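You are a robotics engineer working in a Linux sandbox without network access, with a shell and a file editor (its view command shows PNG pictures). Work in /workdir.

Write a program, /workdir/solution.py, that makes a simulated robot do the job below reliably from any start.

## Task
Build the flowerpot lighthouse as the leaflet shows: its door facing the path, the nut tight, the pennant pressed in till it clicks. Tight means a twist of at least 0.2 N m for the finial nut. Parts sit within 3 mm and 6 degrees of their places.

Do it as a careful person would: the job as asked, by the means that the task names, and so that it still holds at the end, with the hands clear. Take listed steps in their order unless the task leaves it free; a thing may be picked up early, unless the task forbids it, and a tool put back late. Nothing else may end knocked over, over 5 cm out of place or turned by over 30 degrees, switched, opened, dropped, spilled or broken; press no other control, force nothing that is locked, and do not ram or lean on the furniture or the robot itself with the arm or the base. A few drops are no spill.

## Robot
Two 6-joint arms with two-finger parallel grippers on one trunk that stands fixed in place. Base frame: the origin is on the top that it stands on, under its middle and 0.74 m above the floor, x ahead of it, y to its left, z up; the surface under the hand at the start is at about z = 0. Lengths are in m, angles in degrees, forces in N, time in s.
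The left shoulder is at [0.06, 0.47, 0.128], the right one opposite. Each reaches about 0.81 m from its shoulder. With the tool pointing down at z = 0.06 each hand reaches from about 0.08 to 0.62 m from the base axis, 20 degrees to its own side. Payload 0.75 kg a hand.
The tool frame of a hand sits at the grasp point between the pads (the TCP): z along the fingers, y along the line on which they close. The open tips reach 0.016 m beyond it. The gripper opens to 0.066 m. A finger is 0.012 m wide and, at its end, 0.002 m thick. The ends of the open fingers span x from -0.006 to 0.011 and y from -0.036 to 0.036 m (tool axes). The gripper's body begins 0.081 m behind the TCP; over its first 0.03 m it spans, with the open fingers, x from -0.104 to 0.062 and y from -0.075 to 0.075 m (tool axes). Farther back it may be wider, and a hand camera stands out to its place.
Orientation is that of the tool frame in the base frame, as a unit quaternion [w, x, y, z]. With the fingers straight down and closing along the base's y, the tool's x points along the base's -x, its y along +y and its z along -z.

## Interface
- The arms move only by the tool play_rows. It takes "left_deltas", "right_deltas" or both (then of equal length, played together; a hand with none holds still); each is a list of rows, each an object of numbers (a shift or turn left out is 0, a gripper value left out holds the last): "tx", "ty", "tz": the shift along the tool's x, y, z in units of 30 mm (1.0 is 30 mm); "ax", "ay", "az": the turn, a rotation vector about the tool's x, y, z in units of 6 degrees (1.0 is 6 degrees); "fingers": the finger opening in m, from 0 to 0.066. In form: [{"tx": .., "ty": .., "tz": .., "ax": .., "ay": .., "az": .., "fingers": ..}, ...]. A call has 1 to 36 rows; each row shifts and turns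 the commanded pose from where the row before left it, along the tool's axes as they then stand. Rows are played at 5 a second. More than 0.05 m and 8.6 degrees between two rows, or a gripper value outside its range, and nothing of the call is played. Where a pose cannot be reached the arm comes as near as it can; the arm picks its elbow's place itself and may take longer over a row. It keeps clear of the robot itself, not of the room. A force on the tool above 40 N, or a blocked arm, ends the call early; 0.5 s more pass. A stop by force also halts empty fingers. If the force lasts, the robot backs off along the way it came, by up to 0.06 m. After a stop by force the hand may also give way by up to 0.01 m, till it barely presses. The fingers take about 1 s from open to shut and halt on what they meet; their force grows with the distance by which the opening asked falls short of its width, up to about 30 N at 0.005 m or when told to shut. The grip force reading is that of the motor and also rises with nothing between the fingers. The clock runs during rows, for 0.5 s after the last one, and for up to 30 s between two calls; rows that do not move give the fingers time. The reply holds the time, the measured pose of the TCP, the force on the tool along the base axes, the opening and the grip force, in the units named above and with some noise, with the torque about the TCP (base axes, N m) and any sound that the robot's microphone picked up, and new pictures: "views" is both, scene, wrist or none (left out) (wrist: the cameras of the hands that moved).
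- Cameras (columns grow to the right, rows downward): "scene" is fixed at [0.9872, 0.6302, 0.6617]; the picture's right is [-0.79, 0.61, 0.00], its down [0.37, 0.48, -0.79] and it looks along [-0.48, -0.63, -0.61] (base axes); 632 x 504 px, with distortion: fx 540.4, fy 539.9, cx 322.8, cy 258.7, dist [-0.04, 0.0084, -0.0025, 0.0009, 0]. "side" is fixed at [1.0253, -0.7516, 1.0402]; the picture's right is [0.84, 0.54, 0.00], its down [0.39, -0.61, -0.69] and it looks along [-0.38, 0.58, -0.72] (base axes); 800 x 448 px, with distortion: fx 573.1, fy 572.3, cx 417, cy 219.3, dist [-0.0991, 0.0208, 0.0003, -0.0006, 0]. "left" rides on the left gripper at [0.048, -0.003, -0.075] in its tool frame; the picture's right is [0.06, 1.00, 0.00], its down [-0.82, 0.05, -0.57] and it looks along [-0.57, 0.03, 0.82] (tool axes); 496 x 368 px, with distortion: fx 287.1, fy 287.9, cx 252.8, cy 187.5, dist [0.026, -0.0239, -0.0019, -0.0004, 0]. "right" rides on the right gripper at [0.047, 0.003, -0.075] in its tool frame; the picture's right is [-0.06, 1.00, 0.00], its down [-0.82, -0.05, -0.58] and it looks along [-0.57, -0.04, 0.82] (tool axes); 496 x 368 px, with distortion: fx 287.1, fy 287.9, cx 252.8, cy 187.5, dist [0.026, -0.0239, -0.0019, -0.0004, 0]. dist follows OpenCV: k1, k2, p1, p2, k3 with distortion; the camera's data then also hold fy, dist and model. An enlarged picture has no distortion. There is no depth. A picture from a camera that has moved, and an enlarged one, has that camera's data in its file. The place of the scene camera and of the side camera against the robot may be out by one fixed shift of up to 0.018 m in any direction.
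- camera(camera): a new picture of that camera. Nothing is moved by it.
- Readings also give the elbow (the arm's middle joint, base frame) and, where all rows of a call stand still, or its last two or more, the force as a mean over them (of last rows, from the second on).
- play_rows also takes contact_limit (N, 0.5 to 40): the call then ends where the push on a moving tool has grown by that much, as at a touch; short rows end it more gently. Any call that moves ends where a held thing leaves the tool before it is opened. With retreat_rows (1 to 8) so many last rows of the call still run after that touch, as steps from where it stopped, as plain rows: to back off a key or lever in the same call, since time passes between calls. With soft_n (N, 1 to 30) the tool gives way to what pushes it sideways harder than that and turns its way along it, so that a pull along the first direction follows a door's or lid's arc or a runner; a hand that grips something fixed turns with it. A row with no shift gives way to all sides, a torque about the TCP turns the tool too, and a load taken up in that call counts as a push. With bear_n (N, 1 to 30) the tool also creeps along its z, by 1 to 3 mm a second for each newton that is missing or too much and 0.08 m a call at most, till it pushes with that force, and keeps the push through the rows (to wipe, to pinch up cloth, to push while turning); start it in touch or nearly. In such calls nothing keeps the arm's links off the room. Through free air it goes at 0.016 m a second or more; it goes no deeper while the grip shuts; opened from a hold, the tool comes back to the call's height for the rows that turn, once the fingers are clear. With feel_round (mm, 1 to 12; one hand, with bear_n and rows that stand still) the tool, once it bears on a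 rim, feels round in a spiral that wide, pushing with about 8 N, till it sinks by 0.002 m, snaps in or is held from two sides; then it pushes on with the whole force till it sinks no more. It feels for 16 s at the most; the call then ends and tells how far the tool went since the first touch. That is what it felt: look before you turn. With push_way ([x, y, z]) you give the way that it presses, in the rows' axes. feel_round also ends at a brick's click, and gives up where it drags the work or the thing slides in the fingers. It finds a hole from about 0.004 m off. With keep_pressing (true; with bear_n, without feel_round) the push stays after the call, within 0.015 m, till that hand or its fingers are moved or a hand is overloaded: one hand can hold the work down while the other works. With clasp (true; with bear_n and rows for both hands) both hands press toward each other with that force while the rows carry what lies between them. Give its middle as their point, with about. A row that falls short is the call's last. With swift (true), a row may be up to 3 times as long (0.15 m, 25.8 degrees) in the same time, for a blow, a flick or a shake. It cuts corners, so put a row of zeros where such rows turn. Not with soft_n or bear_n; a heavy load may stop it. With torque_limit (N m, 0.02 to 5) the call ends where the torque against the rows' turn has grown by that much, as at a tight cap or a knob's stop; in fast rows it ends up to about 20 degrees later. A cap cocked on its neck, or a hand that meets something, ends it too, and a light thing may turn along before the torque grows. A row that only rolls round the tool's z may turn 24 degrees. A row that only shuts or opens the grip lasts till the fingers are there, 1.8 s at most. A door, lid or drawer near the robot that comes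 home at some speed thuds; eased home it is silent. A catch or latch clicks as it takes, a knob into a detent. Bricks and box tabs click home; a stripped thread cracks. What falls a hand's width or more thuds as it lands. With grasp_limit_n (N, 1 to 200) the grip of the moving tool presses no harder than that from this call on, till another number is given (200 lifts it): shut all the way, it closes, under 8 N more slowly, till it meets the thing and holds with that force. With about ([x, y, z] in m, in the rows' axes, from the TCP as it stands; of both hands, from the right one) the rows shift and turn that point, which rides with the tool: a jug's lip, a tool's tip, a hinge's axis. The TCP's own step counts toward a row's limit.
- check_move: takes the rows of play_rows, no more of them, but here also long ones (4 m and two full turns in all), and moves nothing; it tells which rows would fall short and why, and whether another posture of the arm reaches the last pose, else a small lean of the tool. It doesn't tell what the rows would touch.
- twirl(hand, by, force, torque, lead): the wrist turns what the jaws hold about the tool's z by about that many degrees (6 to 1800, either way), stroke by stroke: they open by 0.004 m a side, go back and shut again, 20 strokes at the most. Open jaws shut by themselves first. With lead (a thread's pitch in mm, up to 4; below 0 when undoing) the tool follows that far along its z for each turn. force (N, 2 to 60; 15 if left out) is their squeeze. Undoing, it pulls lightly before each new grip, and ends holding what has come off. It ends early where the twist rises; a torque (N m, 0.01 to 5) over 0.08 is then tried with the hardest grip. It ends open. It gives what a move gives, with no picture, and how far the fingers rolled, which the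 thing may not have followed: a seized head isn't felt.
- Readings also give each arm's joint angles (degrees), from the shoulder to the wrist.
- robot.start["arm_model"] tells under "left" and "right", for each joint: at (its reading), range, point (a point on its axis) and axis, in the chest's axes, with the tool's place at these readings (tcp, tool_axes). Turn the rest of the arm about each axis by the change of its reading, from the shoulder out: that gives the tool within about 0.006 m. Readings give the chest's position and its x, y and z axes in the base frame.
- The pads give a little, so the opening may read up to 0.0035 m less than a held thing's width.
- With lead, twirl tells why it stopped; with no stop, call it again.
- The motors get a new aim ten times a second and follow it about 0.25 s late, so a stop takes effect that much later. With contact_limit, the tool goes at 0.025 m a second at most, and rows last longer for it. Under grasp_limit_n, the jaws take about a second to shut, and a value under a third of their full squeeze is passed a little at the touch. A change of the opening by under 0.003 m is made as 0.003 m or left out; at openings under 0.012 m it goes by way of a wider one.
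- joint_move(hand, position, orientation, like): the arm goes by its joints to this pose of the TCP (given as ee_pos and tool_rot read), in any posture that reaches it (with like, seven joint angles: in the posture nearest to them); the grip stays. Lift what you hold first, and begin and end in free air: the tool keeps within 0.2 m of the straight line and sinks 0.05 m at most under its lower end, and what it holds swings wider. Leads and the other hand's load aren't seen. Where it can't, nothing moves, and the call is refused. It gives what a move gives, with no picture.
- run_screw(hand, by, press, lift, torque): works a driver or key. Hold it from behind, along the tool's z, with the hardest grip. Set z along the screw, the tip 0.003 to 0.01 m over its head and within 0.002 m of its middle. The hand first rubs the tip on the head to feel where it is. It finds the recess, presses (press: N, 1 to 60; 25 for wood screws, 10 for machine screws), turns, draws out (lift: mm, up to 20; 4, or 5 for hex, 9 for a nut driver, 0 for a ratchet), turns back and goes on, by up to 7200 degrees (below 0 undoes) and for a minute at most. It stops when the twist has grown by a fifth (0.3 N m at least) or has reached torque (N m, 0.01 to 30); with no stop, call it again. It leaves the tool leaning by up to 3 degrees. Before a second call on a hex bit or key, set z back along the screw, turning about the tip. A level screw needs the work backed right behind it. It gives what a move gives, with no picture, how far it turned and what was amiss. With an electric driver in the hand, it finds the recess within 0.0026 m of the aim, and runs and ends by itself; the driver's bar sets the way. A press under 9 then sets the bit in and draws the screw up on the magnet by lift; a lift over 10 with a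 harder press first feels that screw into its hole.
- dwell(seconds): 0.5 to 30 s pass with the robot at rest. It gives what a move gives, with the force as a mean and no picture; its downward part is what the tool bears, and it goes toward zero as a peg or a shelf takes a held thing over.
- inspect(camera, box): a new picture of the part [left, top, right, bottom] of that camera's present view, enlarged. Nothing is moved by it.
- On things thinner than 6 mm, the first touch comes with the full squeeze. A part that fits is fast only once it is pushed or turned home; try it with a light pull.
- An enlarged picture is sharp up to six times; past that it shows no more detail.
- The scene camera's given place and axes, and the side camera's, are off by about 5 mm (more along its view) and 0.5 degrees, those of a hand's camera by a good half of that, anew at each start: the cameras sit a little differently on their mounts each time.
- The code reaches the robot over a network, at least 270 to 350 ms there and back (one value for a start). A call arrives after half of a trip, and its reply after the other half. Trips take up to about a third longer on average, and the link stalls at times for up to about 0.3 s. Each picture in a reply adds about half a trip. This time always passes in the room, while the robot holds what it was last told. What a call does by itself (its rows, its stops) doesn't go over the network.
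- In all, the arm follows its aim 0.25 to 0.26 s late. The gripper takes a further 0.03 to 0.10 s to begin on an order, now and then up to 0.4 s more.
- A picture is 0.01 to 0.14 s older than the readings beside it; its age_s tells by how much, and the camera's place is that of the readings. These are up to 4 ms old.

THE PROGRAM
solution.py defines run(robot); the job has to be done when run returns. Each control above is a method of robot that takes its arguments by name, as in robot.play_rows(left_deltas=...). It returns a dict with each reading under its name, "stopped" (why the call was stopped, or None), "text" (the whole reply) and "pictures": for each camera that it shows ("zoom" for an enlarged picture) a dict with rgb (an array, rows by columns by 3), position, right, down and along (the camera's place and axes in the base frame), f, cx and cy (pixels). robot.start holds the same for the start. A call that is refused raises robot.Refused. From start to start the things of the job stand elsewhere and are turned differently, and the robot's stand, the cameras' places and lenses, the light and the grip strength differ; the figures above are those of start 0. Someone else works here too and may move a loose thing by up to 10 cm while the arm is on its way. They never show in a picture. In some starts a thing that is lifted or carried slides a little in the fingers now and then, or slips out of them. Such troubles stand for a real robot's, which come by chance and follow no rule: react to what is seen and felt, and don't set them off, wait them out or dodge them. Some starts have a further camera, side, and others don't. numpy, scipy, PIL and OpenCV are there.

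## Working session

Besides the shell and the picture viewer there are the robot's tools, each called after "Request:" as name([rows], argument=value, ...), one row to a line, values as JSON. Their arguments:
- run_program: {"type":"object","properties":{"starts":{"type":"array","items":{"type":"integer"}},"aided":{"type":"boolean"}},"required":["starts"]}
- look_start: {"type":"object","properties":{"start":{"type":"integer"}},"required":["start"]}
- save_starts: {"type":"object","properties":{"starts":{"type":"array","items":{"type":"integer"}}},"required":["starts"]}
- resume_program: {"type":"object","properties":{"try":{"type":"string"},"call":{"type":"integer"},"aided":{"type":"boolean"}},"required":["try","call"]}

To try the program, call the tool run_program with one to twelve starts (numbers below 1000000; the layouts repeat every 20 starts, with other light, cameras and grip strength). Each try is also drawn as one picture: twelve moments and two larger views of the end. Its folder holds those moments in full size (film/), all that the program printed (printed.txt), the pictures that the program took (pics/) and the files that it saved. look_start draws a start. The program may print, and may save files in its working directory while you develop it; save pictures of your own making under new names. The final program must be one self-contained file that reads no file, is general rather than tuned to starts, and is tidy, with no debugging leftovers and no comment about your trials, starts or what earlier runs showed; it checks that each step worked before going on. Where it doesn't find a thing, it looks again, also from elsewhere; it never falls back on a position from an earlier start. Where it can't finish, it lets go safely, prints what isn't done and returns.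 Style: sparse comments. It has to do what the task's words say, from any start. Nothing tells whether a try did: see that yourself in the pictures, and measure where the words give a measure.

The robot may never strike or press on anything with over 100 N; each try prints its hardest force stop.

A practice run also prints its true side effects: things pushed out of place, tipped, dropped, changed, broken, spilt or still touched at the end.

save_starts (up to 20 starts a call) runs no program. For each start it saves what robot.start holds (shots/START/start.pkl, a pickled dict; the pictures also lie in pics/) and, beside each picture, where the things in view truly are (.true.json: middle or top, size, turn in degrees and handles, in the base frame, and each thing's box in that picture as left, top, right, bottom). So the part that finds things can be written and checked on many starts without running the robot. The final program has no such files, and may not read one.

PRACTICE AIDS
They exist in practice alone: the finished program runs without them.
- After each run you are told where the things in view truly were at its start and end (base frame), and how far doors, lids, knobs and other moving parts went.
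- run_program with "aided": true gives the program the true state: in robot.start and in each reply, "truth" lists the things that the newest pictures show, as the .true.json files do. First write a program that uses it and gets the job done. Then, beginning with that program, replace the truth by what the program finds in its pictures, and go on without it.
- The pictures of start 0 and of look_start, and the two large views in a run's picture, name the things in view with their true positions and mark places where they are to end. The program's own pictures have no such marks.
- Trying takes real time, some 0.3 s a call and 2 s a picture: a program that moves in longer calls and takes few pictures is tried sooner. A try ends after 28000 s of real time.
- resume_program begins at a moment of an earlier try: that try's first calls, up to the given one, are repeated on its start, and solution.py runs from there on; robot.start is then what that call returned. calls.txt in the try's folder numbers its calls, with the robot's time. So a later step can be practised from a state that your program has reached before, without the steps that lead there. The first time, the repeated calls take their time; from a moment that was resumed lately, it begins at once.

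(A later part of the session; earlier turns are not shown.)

```bash
cd /workdir && cat src/d_arm.py src/e_room.py
```

```text
# ---------------------------------------------------------------- the arms

LIMITS = np.array([[-170, -100, 24, -168, -100, -168], [170, 67, 170, 168, 121, 168]]) * DEG
LINK_MASS = (0, 0.8, 0.79, 0.32, 0.41, 0.75)
LINK_MIDDLE = np.array([(0, 0, 0), (20, 0, 200), (0, 0, 105), (0, 0, 50), (0, 0, 47), (-20, 0, -90)]) * MM
UPPER_ARM, WIDE = np.array([0.05955, 0, 0.3]), 0.066


class Chain:
    """An arm's joints, with the small errors that calibration finds."""

    def __init__(self, sign, errors=np.zeros(12)):
        self.sign, self.offsets = sign, errors[:6]
        self.root = nudged(pose(p=(0.06, -sign * 0.47, 0.128)), errors[6:12])

    def links(self, q):
        q, s = q + self.offsets, self.sign
        steps = (pose(rz(s * q[0])), pose(ry(q[1])), pose(ry(q[2]), UPPER_ARM), pose(rz(s * q[3]), 0.2 * UP),
                 pose(ry(q[4]), 0.1 * UP), pose(rz(s * q[5]), 0.2 * UP))
        return list(itertools.accumulate(steps, np.matmul, initial=self.root))[1:]

    def tool(self, q):
        return self.links(q)[-1]

    def jacobian(self, q):
        links = self.links(q)
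        axes = np.array([M[:3, k] * (self.sign if k == 2 else 1) for M, k in zip(links, (2, 1, 1, 2, 1, 2))])
        return np.c_[np.cross(axes, links[-1][:3, 3] - np.array(links)[:, :3, 3]), axes].T

    def weight(self, q):
        """The torque of the arm's own weight on each joint."""
        links, axes = self.links(q), self.jacobian(q)[3:].T
        middles = np.array([carry(M, c) for M, c in zip(links, LINK_MIDDLE)])
        return np.array([np.cross(LINK_MASS[j:] @ (middles[j:] - links[j][:3, 3]), -9.81 * UP) @ axes[j]
                         for j in range(6)])

    def solve(self, M):
        """The joint angles for one tool pose or many, with the forearm rolled least; NaN where out of reach."""
        M = inv(self.root) @ M
        x, y, z = np.moveaxis(M[..., :3, 3] - 0.2 * M[..., :3, 2], -1, 0)
        upper, crook, span = 0.30585, 0.19595, np.clip(np.sqrt(x * x + y * y + z * z), 0.05, 0.6058)
        waist = np.arctan2(y, x)
        elbow = np.arccos((span ** 2 - upper ** 2 - 0.09) / (0.6 * upper)) + crook
        shoulder = (np.arctan2(np.hypot(x, y), z) - crook
                    - np.arccos((span ** 2 + upper ** 2 - 0.09) / (2 * span * upper)))
        W = ry(-shoulder - elbow) @ rz(-waist) @ M[..., :3, :3]
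        roll, twist = np.arctan2(W[..., 1, 2], W[..., 0, 2]), np.arctan2(W[..., 2, 1], -W[..., 2, 0])
        bend, s = np.arccos(W[..., 2, 2].clip(-1, 1)), self.sign
        q = wrap(np.stack([np.stack([s * waist, shoulder, elbow, s * (roll + k * np.pi), bend * (1 - 2 * k),
                                     s * (twist + k * np.pi)], -1) for k in (0, 1)]) - self.offsets)
        cost = np.where(((q > LIMITS[0]) & (q < LIMITS[1])).all(-1), np.abs(q[..., 3]) - 0.5 * np.sign(q[..., 4]), 9)
        return np.where(cost.min(0)[..., None] < 9, np.where((cost[0] < cost[1])[..., None], *q), np.nan)

    def refine(self, M, q, rounds=3):
        """Joint angles near q for a tool pose; at a straight wrist the place is kept rather than the turn."""
        w = 1 / spread(1, 1)
        for _ in range(rounds):
            J = self.jacobian(q) * w[:, None]
            q = q + np.linalg.solve(J.T @ J + 20 * np.eye(6), J.T @ (gap(self.tool(q), M) * w))
        return q


def leaning(point, heading, lean):
    """A tool pose with the fingers closing level, leaning from straight down toward a heading."""
    return pose(rz(heading) @ ry(np.pi - lean), point)


def eased(length):
    """Shares of a move from row to row, for a move that is so many full rows long."""
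    n = int(length + min(length, 2)) + 1
    speed = np.minimum(np.minimum(np.arange(n) + 1, n - np.arange(n)), 3)
    return np.cumsum(speed) / speed.sum()


SAG = np.array([0, 0.13, 0.11, 0.6, 0.35, 0]) * DEG
SLACK = np.array([0.25, 0.55, 0.45, 0.15, 0.1, 0.25]) * DEG
STIFFNESS = np.array([43, 265, 227, 10.4, 37, 10.4])
ERROR_SPREAD = np.r_[[2 * DEG] * 6, spread(8, 0.5), spread(4, 0.6)]


class Link:
    """The robot's controls, with a record of what its microphone has picked up."""

    def __init__(self, robot):
        self.robot, self.start, self.heard, self.arms = robot, robot.start, "", []

    def call(self, control, **arguments):
        try:
            reply = getattr(self.robot, control)(**arguments)
        except self.robot.Refused as refusal:
            raise Trouble(f"{control} was refused: {refusal}") from None
        self.heard += str(reply.get("heard", ""))
        return reply


class Arm:
    """One arm with its soft joints, its camera and what it holds."""

    def __init__(self, link, name):
        self.link, self.name, self.sign = link, name, 1 if name == "right" else -1
        self.nominal, self.chain = Chain(self.sign), Chain(self.sign)
        self.errors, self.bias, self.push, self.sightings = np.zeros(18), np.zeros(6), np.zeros(3), []
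        self.hand, self.held = Frame(np.eye(4), PALM, "hand"), None
        self.fingers = {side: Frame(np.eye(4), shape, "finger", self.hand) for side, shape in FINGERS.items()}
        self.links = {k: Frame(np.eye(4), shape, "arm") for k, shape in LINKS.items()}
        self.body = [self.hand, *self.fingers.values(), *self.links.values()]
        self.shoulder = self.nominal.root[:3, 3]
        self.note(link.start)
        self.aim, self.adrift = self.q + self.droop(self.q), False
        self.camera = Frame(camera_pose(link.start["pictures"][name]), parent=self.hand)
        self.mount, self.mount_seen = self.camera.local, None

    def note(self, reply):
        q = np.delete(reply[self.name + "_joint angles"], 2) * DEG
        J = self.nominal.jacobian(q)[:3]
        miss = reply[self.name + "_ee_pos"] - self.nominal.tool(q)[:3, 3]
        self.q = q + J.T @ np.linalg.solve(J @ J.T + 0.02 * np.eye(3), miss)
        self.opening, self.force, self.moment = (np.array(reply[f"{self.name}_{reading}"])[()]
                                                 for reading in ("opening", "ft_force", "moment"))
        self.arrange(self.q, self.opening)

    def arrange(self, q, opening):
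        links = self.chain.links(q)
        self.hand.local = links[-1]
        for k, link in self.links.items():
            link.local = links[k]
        for side, finger in self.fingers.items():
            finger.local = pose(p=(0, side * opening / 2, 0))

    def bearing(self, point):
        return np.arctan2(point[1] - self.shoulder[1], point[0] - self.shoulder[0])

    def reach(self, M):
        return norm((M[:3, 3] - self.shoulder)[:2])

    def solve(self, M):
        q = self.chain.solve(M)
        return None if np.isnan(q[0]) else q

    # ------------------------------------------------------------ moving

    def droop(self, q):
        return self.bias - SAG * self.nominal.weight(q) + self.push @ self.nominal.jacobian(q)[:3] / STIFFNESS

    def play(self, aims, fingers=None, **limits):
        for k in range(0, len(aims), 36):
            tools, rows = [self.nominal.tool(aim) for aim in (self.aim, *aims[k:k + 36])], []
            for step in inv(tools[:-1]) @ tools[1:]:
                step = np.r_[step[:3, 3] / 0.03, rotvec(step[:3, :3]) / (6 * DEG)]
                rows.append(dict(zip(("tx", "ty", "tz", "ax", "ay", "az"), step.tolist())))
            if fingers is not None:
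                rows[0]["fingers"] = float(np.clip(fingers, 0, WIDE))
            reply = self.link.call("play_rows", **{self.name + "_deltas": rows}, **limits)
            self.aim = aims[k:k + 36][-1]
            self.note(reply)
            if reply["stopped"]:
                for arm in self.link.arms:  # a stop sets both arms' commands to where they are
                    arm.note(reply)
                    arm.aim, arm.push, arm.adrift = arm.q, np.zeros(3), True
                self.play([self.q + self.droop(self.q)])
                raise Trouble(f"the {self.name} arm stopped: {reply['stopped']}")

    def anchor(self, q):
        """Sets the commanded pose outright, so that it is known."""
        self.bias = np.zeros(6)
        aim = q + self.droop(q)
        M = self.nominal.tool(aim)
        self.note(self.link.call("joint_move", hand=self.name, position=M[:3, 3].tolist(),
                                 orientation=np.roll(Rotation.from_matrix(M[:3, :3]).as_quat(), 1).tolist(),
                                 like=np.insert(q / DEG, 2, 0).tolist()))
        self.aim, self.adrift = aim, False

    def follow(self, path, fingers=None, learn=0.6, **limits):
        """Plays joint angles, leading each joint by its sag and friction; in free air it learns what that lacks."""
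        way, aims = np.zeros(6), []
        for before, q in zip([self.q, *path], path):
            way = np.clip(way + (q - before) / (0.05 * DEG), -1, 1)
            aims.append(q + self.droop(q) + SLACK * way)
        self.play(aims + [aims[-1]] * 2 + [aims[-1] - 0.7 * SLACK * way], fingers, **limits)
        miss = self.chain.refine(self.chain.tool(path[-1]), self.q, 1) - self.q
        JOINTS(self, aims[-1], way, path[-1], learn)  # DEV
        self.bias = np.clip(self.bias + learn * np.abs(way) * miss, -1.5 * DEG, 1.5 * DEG)

    def straight(self, goal, pace):
        start, q, path = self.hand.pose, self.q, []
        d = gap(start, goal)
        for t in eased(max(norm(d[:3]) / pace, norm(d[3:]) / (5 * DEG))):
            path.append(q := self.chain.refine(nudged(start, d * t), q))
        return path

    def slide(self, goal, pace=12 * MM, **how):
        self.follow(self.straight(goal, pace), **how)

    def lower(self, goal):
        """Comes down till what is held rests at its goal."""
        for beyond in (3 * MM, 5 * MM, 8 * MM):
            self.slide(shifted(goal, -UP * beyond), 3 * MM, learn=0)
            if self.hand.pose[2, 3] < goal[2, 3] + 1.5 * MM:
                break

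    def swivel(self, M, axis, angle, sink=0, **how):
        """Turns the hand from a pose about an upright axis."""
        q, path = self.q, []
        for t in eased(abs(angle) / (4 * DEG)):
            path.append(q := self.chain.refine(shifted(turned_about(M, rz(angle * t), axis), -UP * sink * t), q))
        self.follow(path, **how)

    def sweep(self, a, b, pace=30 * MM):
        tools = [self.chain.tool(a + (b - a) * t) for t in np.linspace(0, 1, 7)]
        steps = np.array([gap(A, B) for A, B in zip(tools, tools[1:])]) * 6
        rows = max(norm(steps[:, :3], axis=1).max() / pace, norm(steps[:, 3:], axis=1).max() / (6 * DEG),
                   np.abs(b - a).max() / (8 * DEG))
        return [a + (b - a) * t for t in eased(rows)]

    def settle(self, goal, across=0.7 * MM, height=1.5 * MM, turn=1.2 * DEG, point=None, tries=7):
        """Corrects the tool till a point on it is that near its goal; the wrist, which rubs least, does the fine work."""
        point = np.zeros(3) if point is None else carry(inv(self.hand.pose), point)
        limit = np.r_[across, across, height, [turn] * 3]
        for _ in range(tries):
            at = self.hand.pose
            miss = np.r_[carry(goal, point) - carry(at, point), gap(at, goal)[3:]] / limit
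            if max(norm(miss[:2]), abs(miss[2]), norm(miss[3:])) < 1:
                return True
            J = self.chain.jacobian(self.q)
            J[:3] += np.cross(J[3:].T, at[:3, :3] @ point).T
            J /= limit[:, None]
            for joints in ([3, 4], [0, 3, 4, 5], [0, 2, 3, 4, 5], [0, 1, 2, 3, 4, 5]):
                step, part = np.zeros(6), J[:, joints]
                step[joints] = np.linalg.solve(part.T @ part + 30 * np.eye(len(joints)), part.T @ miss)
                if norm(miss - J @ step) < 0.65:
                    break
            self.follow([self.q + step * t for t in eased(norm(miss * limit) / 0.02)])
        return False

    def bear(self, force):
        """Changes the force with which the tool presses on what it rests on, without moving on."""
        steps, aim = eased(norm(force - self.push) / 2), self.aim
        change = (force - self.push) @ self.nominal.jacobian(self.q)[:3] / STIFFNESS
        self.push = force
        self.play([aim + change * t for t in steps] + [aim + change] * 2)

    def grip(self, opening, force=None):
        self.play([self.aim] * (1 if opening else 3), opening, **({"grasp_limit_n": force} if force else {}))

    # ------------------------------------------------------------ seeing

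    def view(self, others=()):
        picture = self.link.call("camera", camera=self.name)["pictures"][self.name]
        return View(picture, self.camera, [*self.fingers.values(), *others])

    def calibrate(self):
        """Fits the errors of the joints, the stand and the camera's mount to where the camera was found to be."""
        for _ in range(4):
            chain, mount = Chain(self.sign, self.errors), nudged(self.mount, self.errors[12:])
            terms = []
            if self.mount_seen:
                terms.append((np.eye(6, 18, 12), gap(mount, self.mount_seen[0]), self.mount_seen[1]))
            for q, seen, doubt in self.sightings:
                tool = chain.tool(q)
                eye = tool @ mount
                J = np.hstack([chain.jacobian(q), np.eye(6), block_diag(tool[:3, :3], tool[:3, :3])])
                J[:3, :6] += np.cross(J[3:, :6].T, eye[:3, 3] - tool[:3, 3]).T
                J[:3, 9:12] = np.cross(np.eye(3), eye[:3, 3] - self.shoulder).T
                terms.append((J, gap(eye, seen), doubt + covariance(spread(0.4, 0.1))))
            H, pull = np.diag(ERROR_SPREAD ** -2), -self.errors * ERROR_SPREAD ** -2
            for J, miss, doubt in terms:
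                W = inv(doubt)
                W /= 1 + miss @ W @ miss / 30
                H, pull = H + J.T @ W @ J, pull + J.T @ W @ miss
            self.errors = self.errors + np.linalg.solve(H, pull)
        self.chain, self.camera.local = Chain(self.sign, self.errors), nudged(self.mount, self.errors[12:])
        self.arrange(self.q, self.opening)

    def sighted(self, doubt):
        """Holds for now to where the pictures put the hand, and learns from that if its doubt is given."""
        hand, eye = self.hand.pose, self.camera.pose
        if doubt is not None:
            T = np.eye(6)
            T[:3, 3:] = np.cross(np.eye(3), eye[:3, 3] - hand[:3, 3]).T
            self.sightings.append((self.q, eye, T @ doubt @ T.T))
            self.calibrate()
        self.chain.root = hand @ inv(self.chain.tool(self.q)) @ self.chain.root
        self.arrange(self.q, self.opening)

    def find_fingers(self):
        """Fits the camera's mount to the fingers in its picture, open and nearly shut."""
        if len(self.sightings) > 2:
            return
        fingers, axes = list(self.fingers.values()), block_diag(*[self.hand.pose[:3, :3]] * 2)
        self.camera.local, doubt = self.mount_seen or (self.mount, covariance(ERROR_SPREAD[12:]))
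        doubt = axes @ doubt @ axes.T
        for opening in (WIDE, 0.024):
            self.grip(opening)
            view, start = self.view(), self.camera.local
            score = locate(self.camera, fingers, [view], np.sqrt(np.diag(doubt)) + spread(0.5, 0.1), rounds=3)
            doubt = fit(fingers, [view], {self.camera: doubt}, (), (3, 2), {self.camera: start})[self.camera]
            LOG(None, "fingers", self, [view], fingers, score, gap(self.mount, self.camera.local))  # DEV
        self.mount_seen = self.camera.local, axes.T @ doubt @ axes
        self.calibrate()


# ---------------------------------------------------------------- the room

LEVER = np.array([0.6, 0.6, 0.45, 0.2, 0.25, 0.1])
WARY = {"hand": 15 * MM, "finger": 15 * MM, "arm": 20 * MM, "leaflet": 10 * MM, "board": -1.2 * MM}


def patch(link, points, margin):
    middle = (points.min(0) + points.max(0)) / 2
    return link, points, margin, middle, (norm(points - middle, axis=1) + margin).max()


@functools.cache
def arm_patches(opening):
    """Groups of points on the arm: their link, how far each is to stay from things, and a ball round them."""
    patches = [patch(k, shape.skin(20 * MM)[0], 10 * MM) for k, shape in LINKS.items()]
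    points = np.vstack([PALM.skin(9 * MM)[0], *(solid.corners for solid in PALM.solids)])
    patches += [patch(5, points[pick], 3 * MM) for pick in (points[:, 2] < -0.15, (points[:, 2] >= -0.15)
                & (points[:, 0] < -0.03), (points[:, 2] >= -0.15) & (points[:, 0] >= -0.03))]
    for side, shape in FINGERS.items():
        points = np.vstack([shape.skin(4 * MM)[0], shape.solids[0].corners])
        patches.append(patch(5, points + (0, side * opening / 2, 0), np.maximum(-points[:, 2] * 0.035, 0)))
    return patches


class Obstacles:
    """The table and some things as they stand now."""

    def __init__(self, things):
        self.shapes, self.back = [t.shape for t in things], inv(np.array([t.pose for t in things]))
        self.boxes, self.wary = np.array([s.box for s in self.shapes]), [WARY.get(t.name, 0) for t in things]

    def clearance(self, arm, q, opening, load=None, plenty=12 * MM, too_little=-1):
        """How far the arm and its load stay from everything; exact only between too little and plenty."""
        links, patches = arm.chain.links(q), arm_patches(round(opening, 3))
        if load is not None:
            patches = [*patches, patch(5, carry(load.local, load.shape.skin(6 * MM)[0]), 0)]
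        middles, radii = np.array([carry(links[p[0]], p[3]) for p in patches]), np.array([p[4] for p in patches])
        least = plenty
        for i in np.flatnonzero(middles[:, 2] - radii < plenty):
            link, points, margin = patches[i][:3]
            least = min(least, (points @ links[link][2, :3] + links[link][2, 3] - margin).min() - WARY["board"])
        local = middles @ self.back[:, :3, :3].transpose(0, 2, 1) + self.back[:, None, :3, 3]
        bound = norm(local - local.clip(self.boxes[:, :1], self.boxes[:, 1:]), axis=2) - radii - np.c_[self.wary]
        for k, i in zip(*np.unravel_index(np.argsort(bound, None), bound.shape)):
            if bound[k, i] > least or least < too_little:
                break
            link, points, margin = patches[i][:3]
            points, margin = carry(self.back[k] @ links[link], points), np.broadcast_to(margin, len(points))
            near = norm(points - points.clip(*self.boxes[k]), axis=1) < max(least, 0) + margin + self.wary[k] + MM
            if near.any():
                least = min(least, (self.shapes[k].distance(points[near]) - margin[near]).min() - self.wary[k])
        return least


class Room:
    """The fixed cameras, the things on the table and both arms."""

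    def __init__(self, robot):
        self.link, self.things, self.lost = Link(robot), [], []
        self.arms = self.link.arms = [Arm(self.link, name) for name in ("left", "right")]
        self.lenses = {name: robot.start["pictures"][name] for name in ("scene", "side")
                       if name in robot.start["pictures"]}
        self.cameras = {name: Frame(camera_pose(lens)) for name, lens in self.lenses.items()}

    def named(self, *names):
        return [thing for thing in self.things if thing.name in names]

    @property
    def base(self):
        return next(thing for thing in self.things + self.lost if thing.name == "base")

    @property
    def landmarks(self):
        return [t for t in self.things if t.name not in ("leaflet", "clutter", "tube")]

    def bodies(self, but=None):
        return [frame for arm in self.arms if arm is not but for frame in arm.body]

    # ------------------------------------------------------------ seeing

    def pixels(self, name, points):
        """Where points lie in a fixed camera's own picture, and how far away they are."""
        lens, p = self.lenses[name], carry(inv(self.cameras[name].pose), points)
        u = p[..., :2] / p[..., 2:]
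        bulge = 1 + lens["dist"][0] * np.sum(u * u, -1, keepdims=True)
        return u * bulge * lens["f"] + (lens["cx"], lens["cy"]), p[..., 2]

    def enlarge(self, name, centre, share):
        size = np.array(self.lenses[name]["rgb"].shape[1::-1])
        half = size * share / 2
        centre = np.clip(centre, half, size - half)
        box = np.r_[centre - half, centre + half].round().astype(int).tolist()
        return self.link.call("inspect", camera=name, box=box)["pictures"]["zoom"]

    def zoom(self, name, point, radius):
        lens, (centre, distance) = self.lenses[name], self.pixels(name, point)
        share = np.clip(2 * radius / distance * lens["f"] / len(lens["rgb"]), 1 / 6, 1)
        return View(self.enlarge(name, centre, share), self.cameras[name], self.bodies())

    def panorama(self, name):
        """The whole work area, stitched from enlarged pictures."""
        whole = View(self.link.call("camera", camera=name)["pictures"][name], self.cameras[name])
        area = grid((0.22, 0.74), (-0.52, 0.53), 0.02)
        u, distance = self.pixels(name, np.vstack([area, area + UP * 0.06]))
        u = u[((u > 0) & (u < whole.size)).all(1)]
        scale = np.clip(np.median(distance) / whole.f[0] / (0.6 * MM), 2, 5)
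        low, span = u.min(0), np.ptp(u, axis=0)
        count = np.ceil(span * scale / whole.size / 0.95).astype(int)
        f, c = whole.f[0] * scale, (whole.c - low + 15) * scale

        def pasted(rgb, own_f, own_c):
            shape = ((span + 30) * scale).astype(int).tolist()
            return cv2.warpAffine(rgb, np.c_[np.diag(f / own_f), c - f / own_f * own_c], shape)

        rgb = pasted(whole.rgb, whole.f, whole.c)
        for k in np.ndindex(*count):
            centre = low + (np.array(k) + 0.5) / count * span
            if (np.abs(u - centre) < span / count / 2).all(1).sum() > 8:
                tile = View(self.enlarge(name, centre, 1 / scale), None)
                new = pasted(np.dstack([tile.rgb, np.full(tile.size[::-1], 255, np.uint8)]), tile.f, tile.c)
                inside = new[..., 3] == 255
                gain = np.median((rgb[inside][::9, 1] + 1.0) / (new[inside][::9, 1] + 1.0))
                rgb[inside] = np.minimum(new[inside][:, :3] * gain, 255)
        return View({"rgb": rgb, "f": f, "cx": c[0], "cy": c[1]}, self.cameras[name], self.bodies())

    def watch(self, point, radius=0.05):
        return [self.zoom(name, point, radius) for name in self.cameras]

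    def family(self, thing):
        return [t for t in self.things if thing in t.lineage()]

    def observe(self, arm, point, loose, radius=0.06):
        """Fits the hand and some things (thing: spread) to fresh pictures of a point, and gives the pictures."""
        views = self.watch(point, radius) + [arm.view()]
        seen = [*{*loose, *self.landmarks}, *arm.fingers.values()]
        means, best = {frame: frame.local for frame in (arm.hand, *loose)}, (-1,)
        for scale in (1, 3, 7):
            for thing, sigma in loose.items():
                own = views[-1:] if thing is arm.held else views[:-1] if scale < 5 else views
                locate(thing, self.family(thing), own, sigma * scale, self.things, enough=0.68)
            locate(arm.hand, seen, views, spread(2, 0.7), self.things, 1, 0.6)
            free = {arm.hand: spread(2, 0.7)} | {thing: sigma * scale for thing, sigma in loose.items()}
            doubt = fit(seen, views, free, self.things, (4, 3, 2), means)[arm.hand]
            scores = {thing: borne_out(self.family(thing), views, self.things) for thing in loose}
            if min(scores.values()) > best[0]:
                best = min(scores.values()), scores, doubt, {frame: frame.local for frame in means}
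            for frame in means:
                frame.local = means[frame]
            if best[0] > 0.55:
                break
        least, scores, doubt, poses = best
        for frame in poses if least > 0.42 else ():
            frame.local = poses[frame]
        LOG(self, "observe%d" % scale, arm, views, loose, scores, gap(means[arm.hand], arm.hand.local))  # DEV
        if least <= 0.42:
            raise Trouble(f"the {min(scores, key=scores.get).name} is not where it should be")
        arm.sighted(doubt)
        return views

    # ------------------------------------------------------------ keeping clear

    def obstacles(self, arm, skip=(), other_arm=True):
        others = self.things + self.bodies(arm) * other_arm
        return Obstacles([thing for thing in others if thing not in skip and thing is not arm.held])

    def route(self, arm, goal, opening, margin):
        """Postures that lead to the goal along clear straight lines in the joints."""
        obstacles = self.obstacles(arm)
        ends = [(arm.chain.tool(q), obstacles.clearance(arm, q, opening, arm.held, margin + 2 * MM))
                for q in (arm.q, goal)]

        def clear(q):
            M = arm.chain.tool(q)
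            need = min(margin, *(c - 2 * MM + 0.15 * norm(gap(M, E)[:3]) for E, c in ends))
            return obstacles.clearance(arm, q, opening, arm.held, need + MM, need) > need

        def open_way(i, j):
            if (i, j) not in known:
                steps = arm.sweep(nodes[i], nodes[j], 18 * MM)
                known[i, j] = all(clear(steps[k]) for k in RNG.permutation(len(steps)))
            return known[i, j]

        nodes, known = [arm.q, goal], {}
        for batch in range(6):
            for _ in range(12 * bool(batch)):
                M = arm.chain.tool(arm.q + (goal - arm.q) * RNG.choice([0, 1, RNG.random()]))
                back = unit((arm.shoulder - M[:3, 3]) * [1, 1, 0])
                M = shifted(M, UP * RNG.uniform(0.03, max(0.33 - M[2, 3], 0.08)) + back * RNG.uniform(0, 0.04 * batch)
                            + RNG.normal(size=3) * 0.01 * batch)
                if (q := arm.solve(M)) is not None and clear(q):
                    nodes.append(q)
            ways = [(0, *via, 1) for n in range(3) for via in itertools.permutations(range(2, len(nodes)), n)]
            ways.sort(key=lambda w: sum(0.15 + norm((nodes[i] - nodes[j]) * LEVER) for i, j in zip(w, w[1:])))
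            for way in ways:
                legs = list(zip(way, way[1:]))
                if all(known.get(leg, True) for leg in legs) and all(open_way(*leg) for leg in legs):
                    return [nodes[i] for i in way]
        raise Trouble(f"no clear way for the {arm.name} arm")

    def travel(self, arm, goal, opening=None, margin=0.025):
        if goal is None:
            raise Trouble(f"the {arm.name} arm does not reach")
        arm.chain = Chain(arm.sign, arm.errors)
        way = self.route(arm, goal, max(arm.opening, opening or 0), margin)
        arm.follow([q for a, b in zip(way, way[1:]) for q in arm.sweep(a, b) + [b]], opening)

    def park(self, arm):
        goal = arm.solve(leaning(arm.shoulder * [1, 1, 0] + [0.27, 0, 0.25], 0, 10 * DEG))
        if np.abs(goal - arm.q).max() > 5 * DEG:
            self.travel(arm, goal)
        if arm.adrift:
            arm.anchor(goal)

    def make_way(self, arm):
        self.park(self.arms[arm is self.arms[0]])
```

```bash
cd /workdir && cat src/f_survey.py src/b_shapes.py; cat dev/harness.py dev/full.py
```

```text
# ---------------------------------------------------------------- finding everything

TABLE, BEHIND = ((0.2, 0.78), (-0.6, 0.55)), ((0.1, 0.4), (-0.3, 0.3))
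PARTS = ("large", "medium", "small", "saucer", "roof", "hut", "tree", "bead", "nut", "pennant", "spacer", "spacer",
         "tube")
SURE = 0.56


def around(point, radius):
    return tuple((max(x - radius, low), min(x + radius, high)) for x, (low, high) in zip(point, TABLE))


class Survey(Room):
    """Finds the things, and by them the true places of the cameras and the errors of the arms."""

    def survey(self):
        self.things, self.lost = [], []
        views = [self.panorama(name).frozen() for name in self.cameras]
        bases = [self.best("base", [view], TABLE)[1] for view in views]
        for view, base in zip(views, bases):
            view.camera.pose = shifted(view.camera.pose, np.mean([b.middle for b in bases], 0) - base.middle)
        for name in ("base", "board", "board", "leaflet", "rack", *PARTS):
            score, thing = self.best(name, views, BEHIND if name == "leaflet" else TABLE)
            self.things.append(thing)
            if name in PARTS and score < SURE:
                self.lost.append(self.things.pop())
            if name in ("board", "rack", PARTS[-1]):
                self.adjust(views)
        self.things += self.clutter(views)
        SURVEYED(self, views)  # DEV
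        for arm in self.arms:
            self.park(arm)
        looks = {arm: self.learn(arm) for arm in self.arms}
        near = [view for arm in self.arms for _, view in looks[arm]]
        for thing in self.named(*PARTS):
            if quality(thing, near, self.things) < SURE:
                self.things.remove(thing)
                again = self.best(thing.name, views + near, around(thing.middle, 0.02))
                if again[0] > quality(thing, views + near, self.things):
                    thing.pose = again[1].pose
                self.things.append(thing)
        self.adjust(views + near)
        for arm in self.arms:
            doubts = [fit(self.landmarks, [view], {view.camera: spread(8, 3)}, self.things, (3, 2))[view.camera]
                      for _, view in looks[arm]]
            arm.sightings = [(q, view.camera.pose, doubt) for (q, view), doubt in zip(looks[arm], doubts)]
            arm.calibrate()
        SURVEYED(self, views + near)  # DEV

    def best(self, name, views, area):
        found = search(name, views, area, self.things)
        say("   search", name, np.round([f[0] for f in found], 2).tolist())  # DEV
        return found[0] if found else (0, Frame(np.eye(4), SHAPES[name], name))

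    def adjust(self, views):
        """Fits the cameras and all things to each other."""
        means = {self.cameras[name]: camera_pose(lens) for name, lens in self.lenses.items()}
        things = [t for t in self.things if t.name not in ("leaflet", "clutter")]
        for reaches in ((8, 6, 4, 3), (4, 3, 2)):
            free = {thing: spread(15, 5) * (FLAT / [1, 1, 2, 1, 1, 1] if lay_flat(thing, things) else 1)
                    for thing in things}
            fit(things, views, free | {view.camera: spread(10, 0.5 if view.camera in means else 2) for view in views},
                self.things, reaches, means)

    def clutter(self, views):
        """Heaps on the table that are no part of the job."""
        spots = grid((0.2, 0.64), (-0.45, 0.7), 0.01, 0.015)
        seen = np.array([view.unhidden(spots - UP * 0.014, self.things) & view.unhidden(spots, self.things)
                         for view in views])
        bare = np.array([sum(view.read(4, LAYER[paint], *view.project(spots).T) for paint in ("table", "white")) > 0.85
                         for view in views])
        heap = (seen.any(0) & ~(seen & bare).any(0)).astype(np.uint8).reshape(len(np.unique(spots[:, 0])), -1)
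        count, labels = cv2.connectedComponents(cv2.morphologyEx(heap, cv2.MORPH_OPEN, np.ones((5, 5))))
        heaps = [spots[labels.ravel() == k] * [1, 1, 0] for k in range(1, count)]
        return [Frame(np.eye(4), Shape(Block(np.vstack([p, p + UP * 0.035]) / MM, "cloth")), "clutter") for p in heaps]

    def review(self, point, radius=0.14):
        """Checks the things round a point against fresh pictures, and looks for those that have moved."""
        views = self.watch(point, radius)
        for thing in self.named("base", *PARTS):
            if thing in self.things and (not thing.parent or thing.name in ("tree", "hut", "pennant")):
                (edges, count), colour = match(thing, views, self.things), tint(thing, views, self.things)
                REVIEWED(self, thing, views, edges, colour, count)  # DEV
                if count > 30 and (edges < 0.35 or colour < 0.4):
                    self.find(thing)

    def outlooks(self, point, size):
        """Pictures and the areas to search in them, ever wider."""
        yield self.watch(point, size + 0.03), around(point, 0.015)
        yield self.watch(point * [1, 1, 0], 0.15), around(point, 0.13)
        for arm in self.arms:
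            self.park(arm)
        views = [self.panorama(name).frozen() for name in self.cameras]
        yield views, TABLE
        for arm in sorted(self.arms, key=lambda a: a.reach(pose(p=point))):
            for q in self.postures(arm)[::7]:
                self.travel(arm, q, margin=0.04)
                if view := self.recognise(arm, spread(3, 1)):
                    yield [*views, view], TABLE
            self.park(arm)

    def guesses(self, thing):
        return [thing.pose]

    def lose(self, thing):
        family = self.family(thing)
        self.things, self.lost = [t for t in self.things if t not in family], self.lost + family
        thing.ride(None)

    def find(self, thing):
        """Looks for a thing till it is found; else it counts as lost."""
        self.lose(thing)
        for views, area in self.outlooks(thing.middle, thing.shape.size):
            found = [self.best(thing.name, views, area)]
            for guess in (Frame(at, thing.shape, thing.name) for at in self.guesses(thing)):
                locate(guess, [guess], views, spread(2, 3), self.things, 1)
                found.append((quality(guess, views, self.things) + 0.02, guess))
            score, best = max(found, key=lambda f: f[0])
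            FOUND(self, thing, best, score, views)  # DEV
            if score > SURE:
                thing.pose = best.pose
                self.things += [t for t in self.lost if thing in t.lineage()]
                self.lost = [t for t in self.lost if t not in self.things]
                return

    def vantage(self, point, normal):
        """An arm and a posture in which its camera looks squarely at a spot on a surface."""
        options = []
        for arm, heading, lean, distance in itertools.product(self.arms, TURNS, (10, 25, 40), (0.17, 0.22)):
            M = leaning(np.zeros(3), heading, lean * DEG)
            eye = M @ arm.mount
            if (facing := -eye[:3, 2] @ normal) > 0.3:
                q = arm.chain.solve(shifted(M, point - carry(eye, UP * distance)))
                options.append((strain(q) / 10 - facing + distance, arm, q))
        for cost, arm, q in sorted(options, key=lambda o: o[0]):
            if cost < 1 and self.obstacles(arm, other_arm=False).clearance(arm, q, WIDE, None, 0.02) > 0.015:
                return arm, q
        raise Trouble("no camera can look there")

    def postures(self, arm):
        """Postures in free air from which the arm's camera sees much."""
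        postures = []
        for _ in range(60):
            bearing = arm.sign * RNG.uniform(10, 45) * DEG
            point = arm.shoulder * [1, 1, 0] + rz(bearing) @ [RNG.uniform(0.3, 0.48), 0, RNG.uniform(0.17, 0.3)]
            q = arm.solve(leaning(point, bearing + RNG.uniform(-0.6, 0.6), RNG.uniform(0, 30) * DEG))
            if q is not None and self.obstacles(arm).clearance(arm, q, WIDE, None, 0.06) > 0.05:
                seen = carry(inv(arm.chain.tool(q) @ arm.mount), np.array([t.middle for t in self.landmarks]))
                postures.append((np.sum(norm(seen[:, :2] / [0.75, 0.55], axis=1) < seen[:, 2]), q))
        return [q for _, q in sorted(postures, key=lambda p: -p[0])[:20]]

    def learn(self, arm):
        """Finds the errors of an arm from what its camera sees in a few postures; gives those postures and views."""
        postures, looks = self.postures(arm), []
        while postures and len(looks) < 4:
            q = postures.pop(int(np.argmax([min([norm(q - k) for k, _ in looks], default=0) for q in postures])))
            self.travel(arm, q, WIDE, 0.04)
            if view := self.recognise(arm, spread(10, 3) / (1 + len(looks) / 2)):
                arm.find_fingers()
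                looks.append((arm.sightings[-1][0], view))
        if len(looks) < 4:
            raise Trouble(f"the {arm.name} camera does not recognise the table")
        self.park(arm)
        return looks

    def recognise(self, arm, sigma):
        view = arm.view()
        score = locate(arm.hand, self.landmarks, [view], sigma, self.things, 4, 0.6)
        LOG(self, "learn", arm, [view], self.landmarks, score, gap(arm.chain.tool(arm.q), arm.hand.local))  # DEV
        if score > 0.45:
            doubt = fit(self.landmarks, [view], {arm.hand: spread(8, 3)}, self.things, (3, 2))[arm.hand]
            view.frozen()
            arm.sighted(doubt)
            return view


def turned(paint, *rows, at=(0, 0, 0)):
    return Lathe([(*row, paint)[:3] for row in rows], at)


def pot(height, rim, top, paint, rim_paint):
    band = top + 4 * (rim - 1.8 - top) / (height - 9.6)
    return Shape(turned("clay", (rim - 5, 0), (rim, 0, rim_paint), (rim, 9.6, rim_paint), (rim - 1.8, 9.6, paint),
                        (band, height - 4), (top, height), (4.6, height), (4.6, height - 4), (top - 3, height - 4)))


DOOR_MIDLINE = np.array([(0, -38.6 + (z - 9.6) * 0.227, z) for z in range(15, 35, 3)]) * MM
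FITTINGS = np.array([(0, 0, 22), (-69.5, -18.5, 22), (71, 1, 22), (71, -25, 22)]) * MM
PLATE_RIM = np.array([(x, y, z) for x in range(-100, 101, 10) for y in range(-72, 73, 9) for z in (4, 20)
                      if abs(x) == 100 or abs(y) == 72]) * MM
SHAPES = {
    "base": Shape(brick((-100, 100), (-72, 72), (0, 22), "green"),
                  turned("steel", (0, 22), (3.9, 22), (3.9, 229.2), (3.1, 230), (0, 230)),
                  *[turned("cream", (0, 0), (3, 0), (3, 8.2), (2, 9.2), (0, 9.2), at=(71, y, 22)) for y in (1, -25)],
                  marks=[oval(-69.5, -18.5, 22, 5.4, 5.4), oval(-1, -46.4, 22, 10, 3.9),
                         oval(1.2, -55.7, 22, 10, 3.9), oval(-1, -65.1, 22, 10, 3.9)]),
    "large": pot(62, 40, 26.4, "white", "black"),
    "medium": pot(54, 35, 22.9, "red", "red"),
    "small": pot(46, 30, 19.3, "white", "white"),
    "spacer": Shape(turned("cream", (6.1, 0), (9.5, 0), (9.5, 38), (6.1, 38), (4.6, 36.5), (4.6, 1.5))),
    "saucer": Shape(turned("black", (4.6, 0), (29, 0), (29, 13.5), (25.1, 13.5), (25.1, 4.5), (4.6, 4.5))),
    "bead": Shape(turned("yellow", (6.1, 0), (9, 0), (11.4, 5), (11.4, 17), (9, 22), (6.1, 22), (4.6, 20.5),
                         (4.6, 1.5))),
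    "tube": Shape(turned("brass", (16, 0), (19.2, 0), (19.2, 3, "glass"), (19.2, 29), (19.2, 32), (16, 32, "glass")),
                  clear=True),
    "roof": Shape(turned("red", (4.6, 0), (15, 0), (15, 3), (25, 3), (25, 11), (4.6, 17.2))),
    "tree": Shape(turned("pine", (0, 0, "cream"), (3.9, 0, "cream"), (3.9, 10, "brown"), (4.8, 10, "brown"),
                         (4.8, 17), (9.7, 17), (13, 20), (13, 30), (9.1, 38.7), (10.5, 39), (1, 62), (0, 62))),
    "nut": Shape(turned("brass", (4.5, 0), (12.9, 0), (12.9, 11), (8, 11), (8, 26), (5.4, 26), (4.2, 24.8),
                        (4.2, 1))),
    "pennant": Shape(turned("brass", (0, 0), (2.9, 0), (3.9, 1), (3.9, 11), (6.5, 11), (6.5, 22), (2.7, 25),
                            (2.7, 48), (0, 48)),
                     Block([(x, y, z) for x, z in ((2.7, 31), (2.7, 47), (29, 39)) for y in (-0.6, 0.6)], "blue")),
    "hut": Shape(brick((-16, 16), (-24.5, 24.5), (0, 26), "birch"),
                 Block([(x, y, z) for x, z in ((-16, 26), (16, 26), (0, 39)) for y in (-24.7, 24.7)], "blue")),
    "board": Shape(brick((-120, 120), (-140, 140), (0, 8), "wood")),
    "leaflet": Shape(*[Block([(x, y, z) for x in (-half, half) for y, z in side], "white") for half, side in (
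        (209, ((-95, 0), (-90, 0), (55, 265))), (209, ((-90, 0), (96, 0), (96, 1))),
        (150, ((-60, 0), (50, 0), (10, 150))))]),
    "rack": Shape(brick((-62, 62), (-12, 12), (0, 15), "brown"), marks=[oval(x, 0, 15, 5, 5) for x in (-45.5, 45.5)]),
}


def finger(side):
    blade = ((-1.4, 0, 16), (-1.4, 1, 16), (8.2, 0, 16), (8.2, 1, 16), (-26.7, 7.2, -56), (-26.7, 26.5, -56),
             (-20.7, 24.3, -39), (19, 6.4, -36.2), (19, 24.3, -36.2), (19, 7.2, -60), (19, 26.5, -60))
    lobe = [(x, y, z) for x, z in ((19, -36), (27, -43), (30.5, -50), (27, -58), (10, -60)) for y in (7.2, 26.5)]
    foot = list(itertools.product((-18, 18), (7.2, 24.5), (-79, -60)))
    return Shape(*[Block(np.array(corners) * (1, side, 1), "black") for corners in (blade, lobe, foot)])


def prism(outline, half_width):
    return Block([(x, y, z) for x, z in outline for y in (-half_width, half_width)], "black")


FINGERS = {side: finger(side) for side in (-1, 1)}
FINGER_TIP = np.array([[-1.4, 0, 16], [8.2, 0, 16]]) * MM
PALM = Shape(brick((-18, 18), (-76, 76), (-103, -79)), brick((-31, 27), (-22, 22), (-140, -90)),
             prism(((-102, -102), (-112, -127), (-76, -146), (-64, -122)), 22),
             prism(((-76, -146), (-64, -118), (-31, -112), (-31, -142)), 18),
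             prism(((40, -81), (50, -71), (64, -80), (55, -95), (27, -90)), 12),
             brick((-27, 27), (-30, 30), (-225, -140)))
LINKS = {1: Shape(brick((-22, 22), (-32, 32), (-25, 270)), brick((-22, 85), (-32, 32), (270, 325))),
         2: Shape(brick((-24, 24), (-32, 32), (0, 200))), 3: Shape(brick((-24, 24), (-30, 30), (0, 110)))}


# ================================================================ DEV harness
import pickle,time,os,sys,traceback,glob
np.set_printoptions(precision=1,suppress=True,linewidth=200,legacy="1.25")
NAMES={'lighthouse base':'base','large tower pot':'large','medium tower pot':'medium','small tower pot':'small','wooden spacer':'spacer','gallery saucer':'saucer','lamp bead':'bead','lantern tube':'tube','lantern roof':'roof','toy hut':'hut','toy tree':'tree','finial nut':'nut','blue pennant':'pennant','ware board':'board','leaflet':'leaflet'}
class Proxy:
    def __init__(s,r,n=0): s.r,s.n,s.start,s.clock,s.truth,s.last=r,n,r.start,0,{},None; s.take(r.start)
    def take(s,rep):
        s.clock=rep.get('clock',s.clock); s.last=rep if 'left_moment' in rep else s.last
        if rep.get('truth'): s.truth=rep['truth']
    def __getattr__(s,k):
        f=getattr(s.r,k)
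        if k=='Refused': return f
        def g(**kw):
            rep=f(**kw); s.n+=1; s.take(rep)
            snd=[l for l in rep.get('text','').split('\n') if 'sound' in l.lower() or 'heard' in l.lower()]
            if snd or rep.get('stopped'): say('   !!',snd,rep.get('stopped'))
            return rep
        return g
PX=[None]; LOGF=[None]; NPIC=[0]
def say(*a):
    if LOGF[0] is None: LOGF[0]=open('log.txt','a')
    p=PX[0]; print('[%d %.0fs]'%((p.n,p.clock) if p else (0,0)),*a,file=LOGF[0],flush=True)
def dev_overlay(view,things,others=(),size=None):
    im=view.rgb[:,:,::-1].copy(); g=np.clip(110/im.mean(),1,2.2); im=(255*(im/255.)**(1/g**0.8)).astype(np.uint8)
    for t in things:
        p,n=view.outline(t,[*things,*others],120)
        for u in view.project(p): cv2.circle(im,tuple(int(x*16) for x in u),14,(0,255,0) if t.name!='finger' else (255,0,255),-1,cv2.LINE_AA,4)
    return cv2.resize(im,None,fx=400/im.shape[0],fy=400/im.shape[0],interpolation=cv2.INTER_AREA)
def dev_save(tag,views,things,others=()):
    os.makedirs('dbg',exist_ok=True); im=np.hstack([dev_overlay(v,things,others) for v in views]); NPIC[0]+=1
    name='%04d_%s'%(PX[0].n if PX[0] else NPIC[0],tag); cv2.putText(im,name,(4,16),0,0.55,(0,255,255),1,cv2.LINE_AA); cv2.imwrite('dbg/'+name+'.jpg',im)
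def LOG(room,tag,arm,views,things,score,d):
    sc={t.name:round(float(s),2) for t,s in score.items()} if isinstance(score,dict) else round(float(score),2)
    say('  ',tag,arm.name if arm else '',sc,'moved',d/spread(1,1))
    dev_save(tag,views,list(dict.fromkeys([*things,*(room.named('base') if room else []),*(arm.fingers.values() if arm else [])])),room.things if room else ())
def JOINTS(arm,aim,way,goal,learn):
    with open('joints.txt','a') as f: print(arm.sign,learn,int(arm.held is not None),*np.r_[aim,way,goal,arm.q,arm.aim,arm.force,arm.moment,arm.push].round(6),file=f)
class Pk(pickle.Pickler):
    def persistent_id(s,o):
        if isinstance(o,Proxy): return ('robot',)
        if isinstance(o,type) and globals().get(o.__name__) is o and o.__module__==Proxy.__module__: return ('class',o.__name__)
        if isinstance(o,Place): return ('none',)
        if isinstance(o,Shape):
            for k,v in SHAPES.items():
                if v is o: return ('SHAPES',k)
            for k,v in LINKS.items():
                if v is o: return ('LINKS',k)
            for k,v in FINGERS.items():
                if v is o: return ('FINGERS',k)
            if o is PALM: return ('class','PALM')
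class Up(pickle.Unpickler):
    def persistent_load(s,p): return None if p[0]=='none' else PX[0] if p[0]=='robot' else globals()[p[1]] if p[0]=='class' else globals()[p[0]][p[1]]
def CHECK(state,label):
    with open('ck_%04d_%s.pkl'%(PX[0].n,label),'wb') as f: Pk(f,2).dump(state)
    say('== checkpoint',label)
def RESTORE(path):
    PX[0].n=int(os.path.basename(path)[3:7]); B=Up(open(path,'rb')).load()
    return B
def true_things(T):
    out=[]
    for t in T:
        if t['name'] in NAMES and 'size' in t and not any(norm(np.array(t['centre'])-o.t['centre'])<1e-6 for o in out) and abs(t['centre'][1])<0.6:
            n=NAMES[t['name']]; s=SHAPES[n]; R=rz(t['yaw']*DEG); c=np.array(t['centre'],float)-UP*0.0005
            f=Frame(pose(R,c-R@s.middle),s,n); f.t=t; out.append(f)
    return out
def aided_survey(room):
    T=list(PX[0].start['truth'])
    for a in room.arms: room.travel(a,a.solve(leaning(a.shoulder*[1,1,0]+[0.27,0,0.3],0,10*DEG)),WIDE)
    wide=[]
    for p in((0.52,-0.28,0.02),(0.52,0,0.08),(0.52,0.27,0.02)):
        for n in room.cameras: wide.append(room.zoom(n,np.array(p),0.2)); T+=PX[0].truth
    th=room.things=true_things(T)
    big=room.named('base','board'); up=[t for t in th if t.t['tilt']==0 and t.name not in('tube','board','base','leaflet')]
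    m0={c:c.pose for c in room.cameras.values()}|{t:t.pose for t in th}
    for c in room.cameras.values(): say('cam',locate(c,big+up,[v for v in wide if v.camera is c],spread(10,0.4),rounds=3,enough=0.6))
    fr={c:spread(15,0.6) for c in room.cameras.values()}|{t:np.r_[[1*MM]*2,.3*MM,1e-4,1e-4,1*DEG] for t in big+up}
    fit(big+up,wide,fr,means=m0); fit(big+up,wide,fr,means=m0)
    for t in th:
        if t.t['tilt']>0:
            views=room.watch(np.array(t.t['centre']),0.05); best=None; cen=np.array(t.t['centre'])
            for a in np.arange(0,360,30)*DEG:
              for sp in ((0,) if t.name not in('pennant',) else (90,-90)):
                R=rot(np.array([np.cos(a),np.sin(a),0])*t.t['tilt']*DEG)@rz(t.t['yaw']*DEG if t.name!='pennant' else a+(sp+90)*DEG)
                t.pose=pose(R,cen-R@t.shape.middle); hunt(t,[t],views,spread(2,8),th,200); fit([t],views,{t:spread(2,8)},th); s=match(t,views,th)[0]
                if best is None or s>best[0]: best=s,t.pose
            t.pose=best[1]
    say('things',[(t.name,round(match(t,wide,th)[0],2)) for t in th]); dev_save('survey',wide[:3],th); dev_save('survey2',wide[3:],th)
def TRUE(name):
    T=[t for t in PX[0].truth if NAMES.get(t['name'])==name and 'size' in t]
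    return [(np.array(t['centre'])*1000,t['yaw'],t['tilt']) for t in T]
def REVIEWED(room,thing,views,edges,colour,count):
    with open('review.txt','a') as f: print(PX[0].n,thing.name,round(edges,2),round(colour,2),count,file=f)
    if count>30 and (edges<0.35 or colour<0.4): say('   ALARM',thing.name,round(edges,2),round(colour,2),count); dev_save('alarm',views,[thing],room.things)
def FOUND(room,thing,best,score,views):
    say('   find',thing.name,round(score,2),best.middle/MM,round(tilt_of(best.pose)/DEG),'was',thing.middle/MM,TRUE(thing.name)); dev_save('find',views,[best],room.things)
real_run=run
def run(robot):
    PX[0]=Proxy(robot); t0=time.process_time()
    try: dev_main(PX[0])
    except Exception: say(traceback.format_exc()); print(traceback.format_exc()[-600:])
    print('cpu',time.process_time()-t0)
def SURVEYED(room,views):
    say('surveyed',[(t.name,round(quality(t,views,room.things),2),round(tilt_of(t.pose)/DEG)) for t in room.things],'lost',[t.name for t in room.lost])
    if PX[0] and len(views)<3:
        os.makedirs('dbg',exist_ok=True)
        for k,v in enumerate(views):
            im=v.rgb[:,:,::-1].copy()
            for t in room.things:
                for u in v.project(v.outline(t,room.things)[0]): cv2.circle(im,tuple(int(x) for x in u),1,(0,255,0),-1)
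            cv2.imwrite('dbg/%04d_survey%d.jpg'%(PX[0].n,k),im)
def dev_main(robot): real_run(robot)
```

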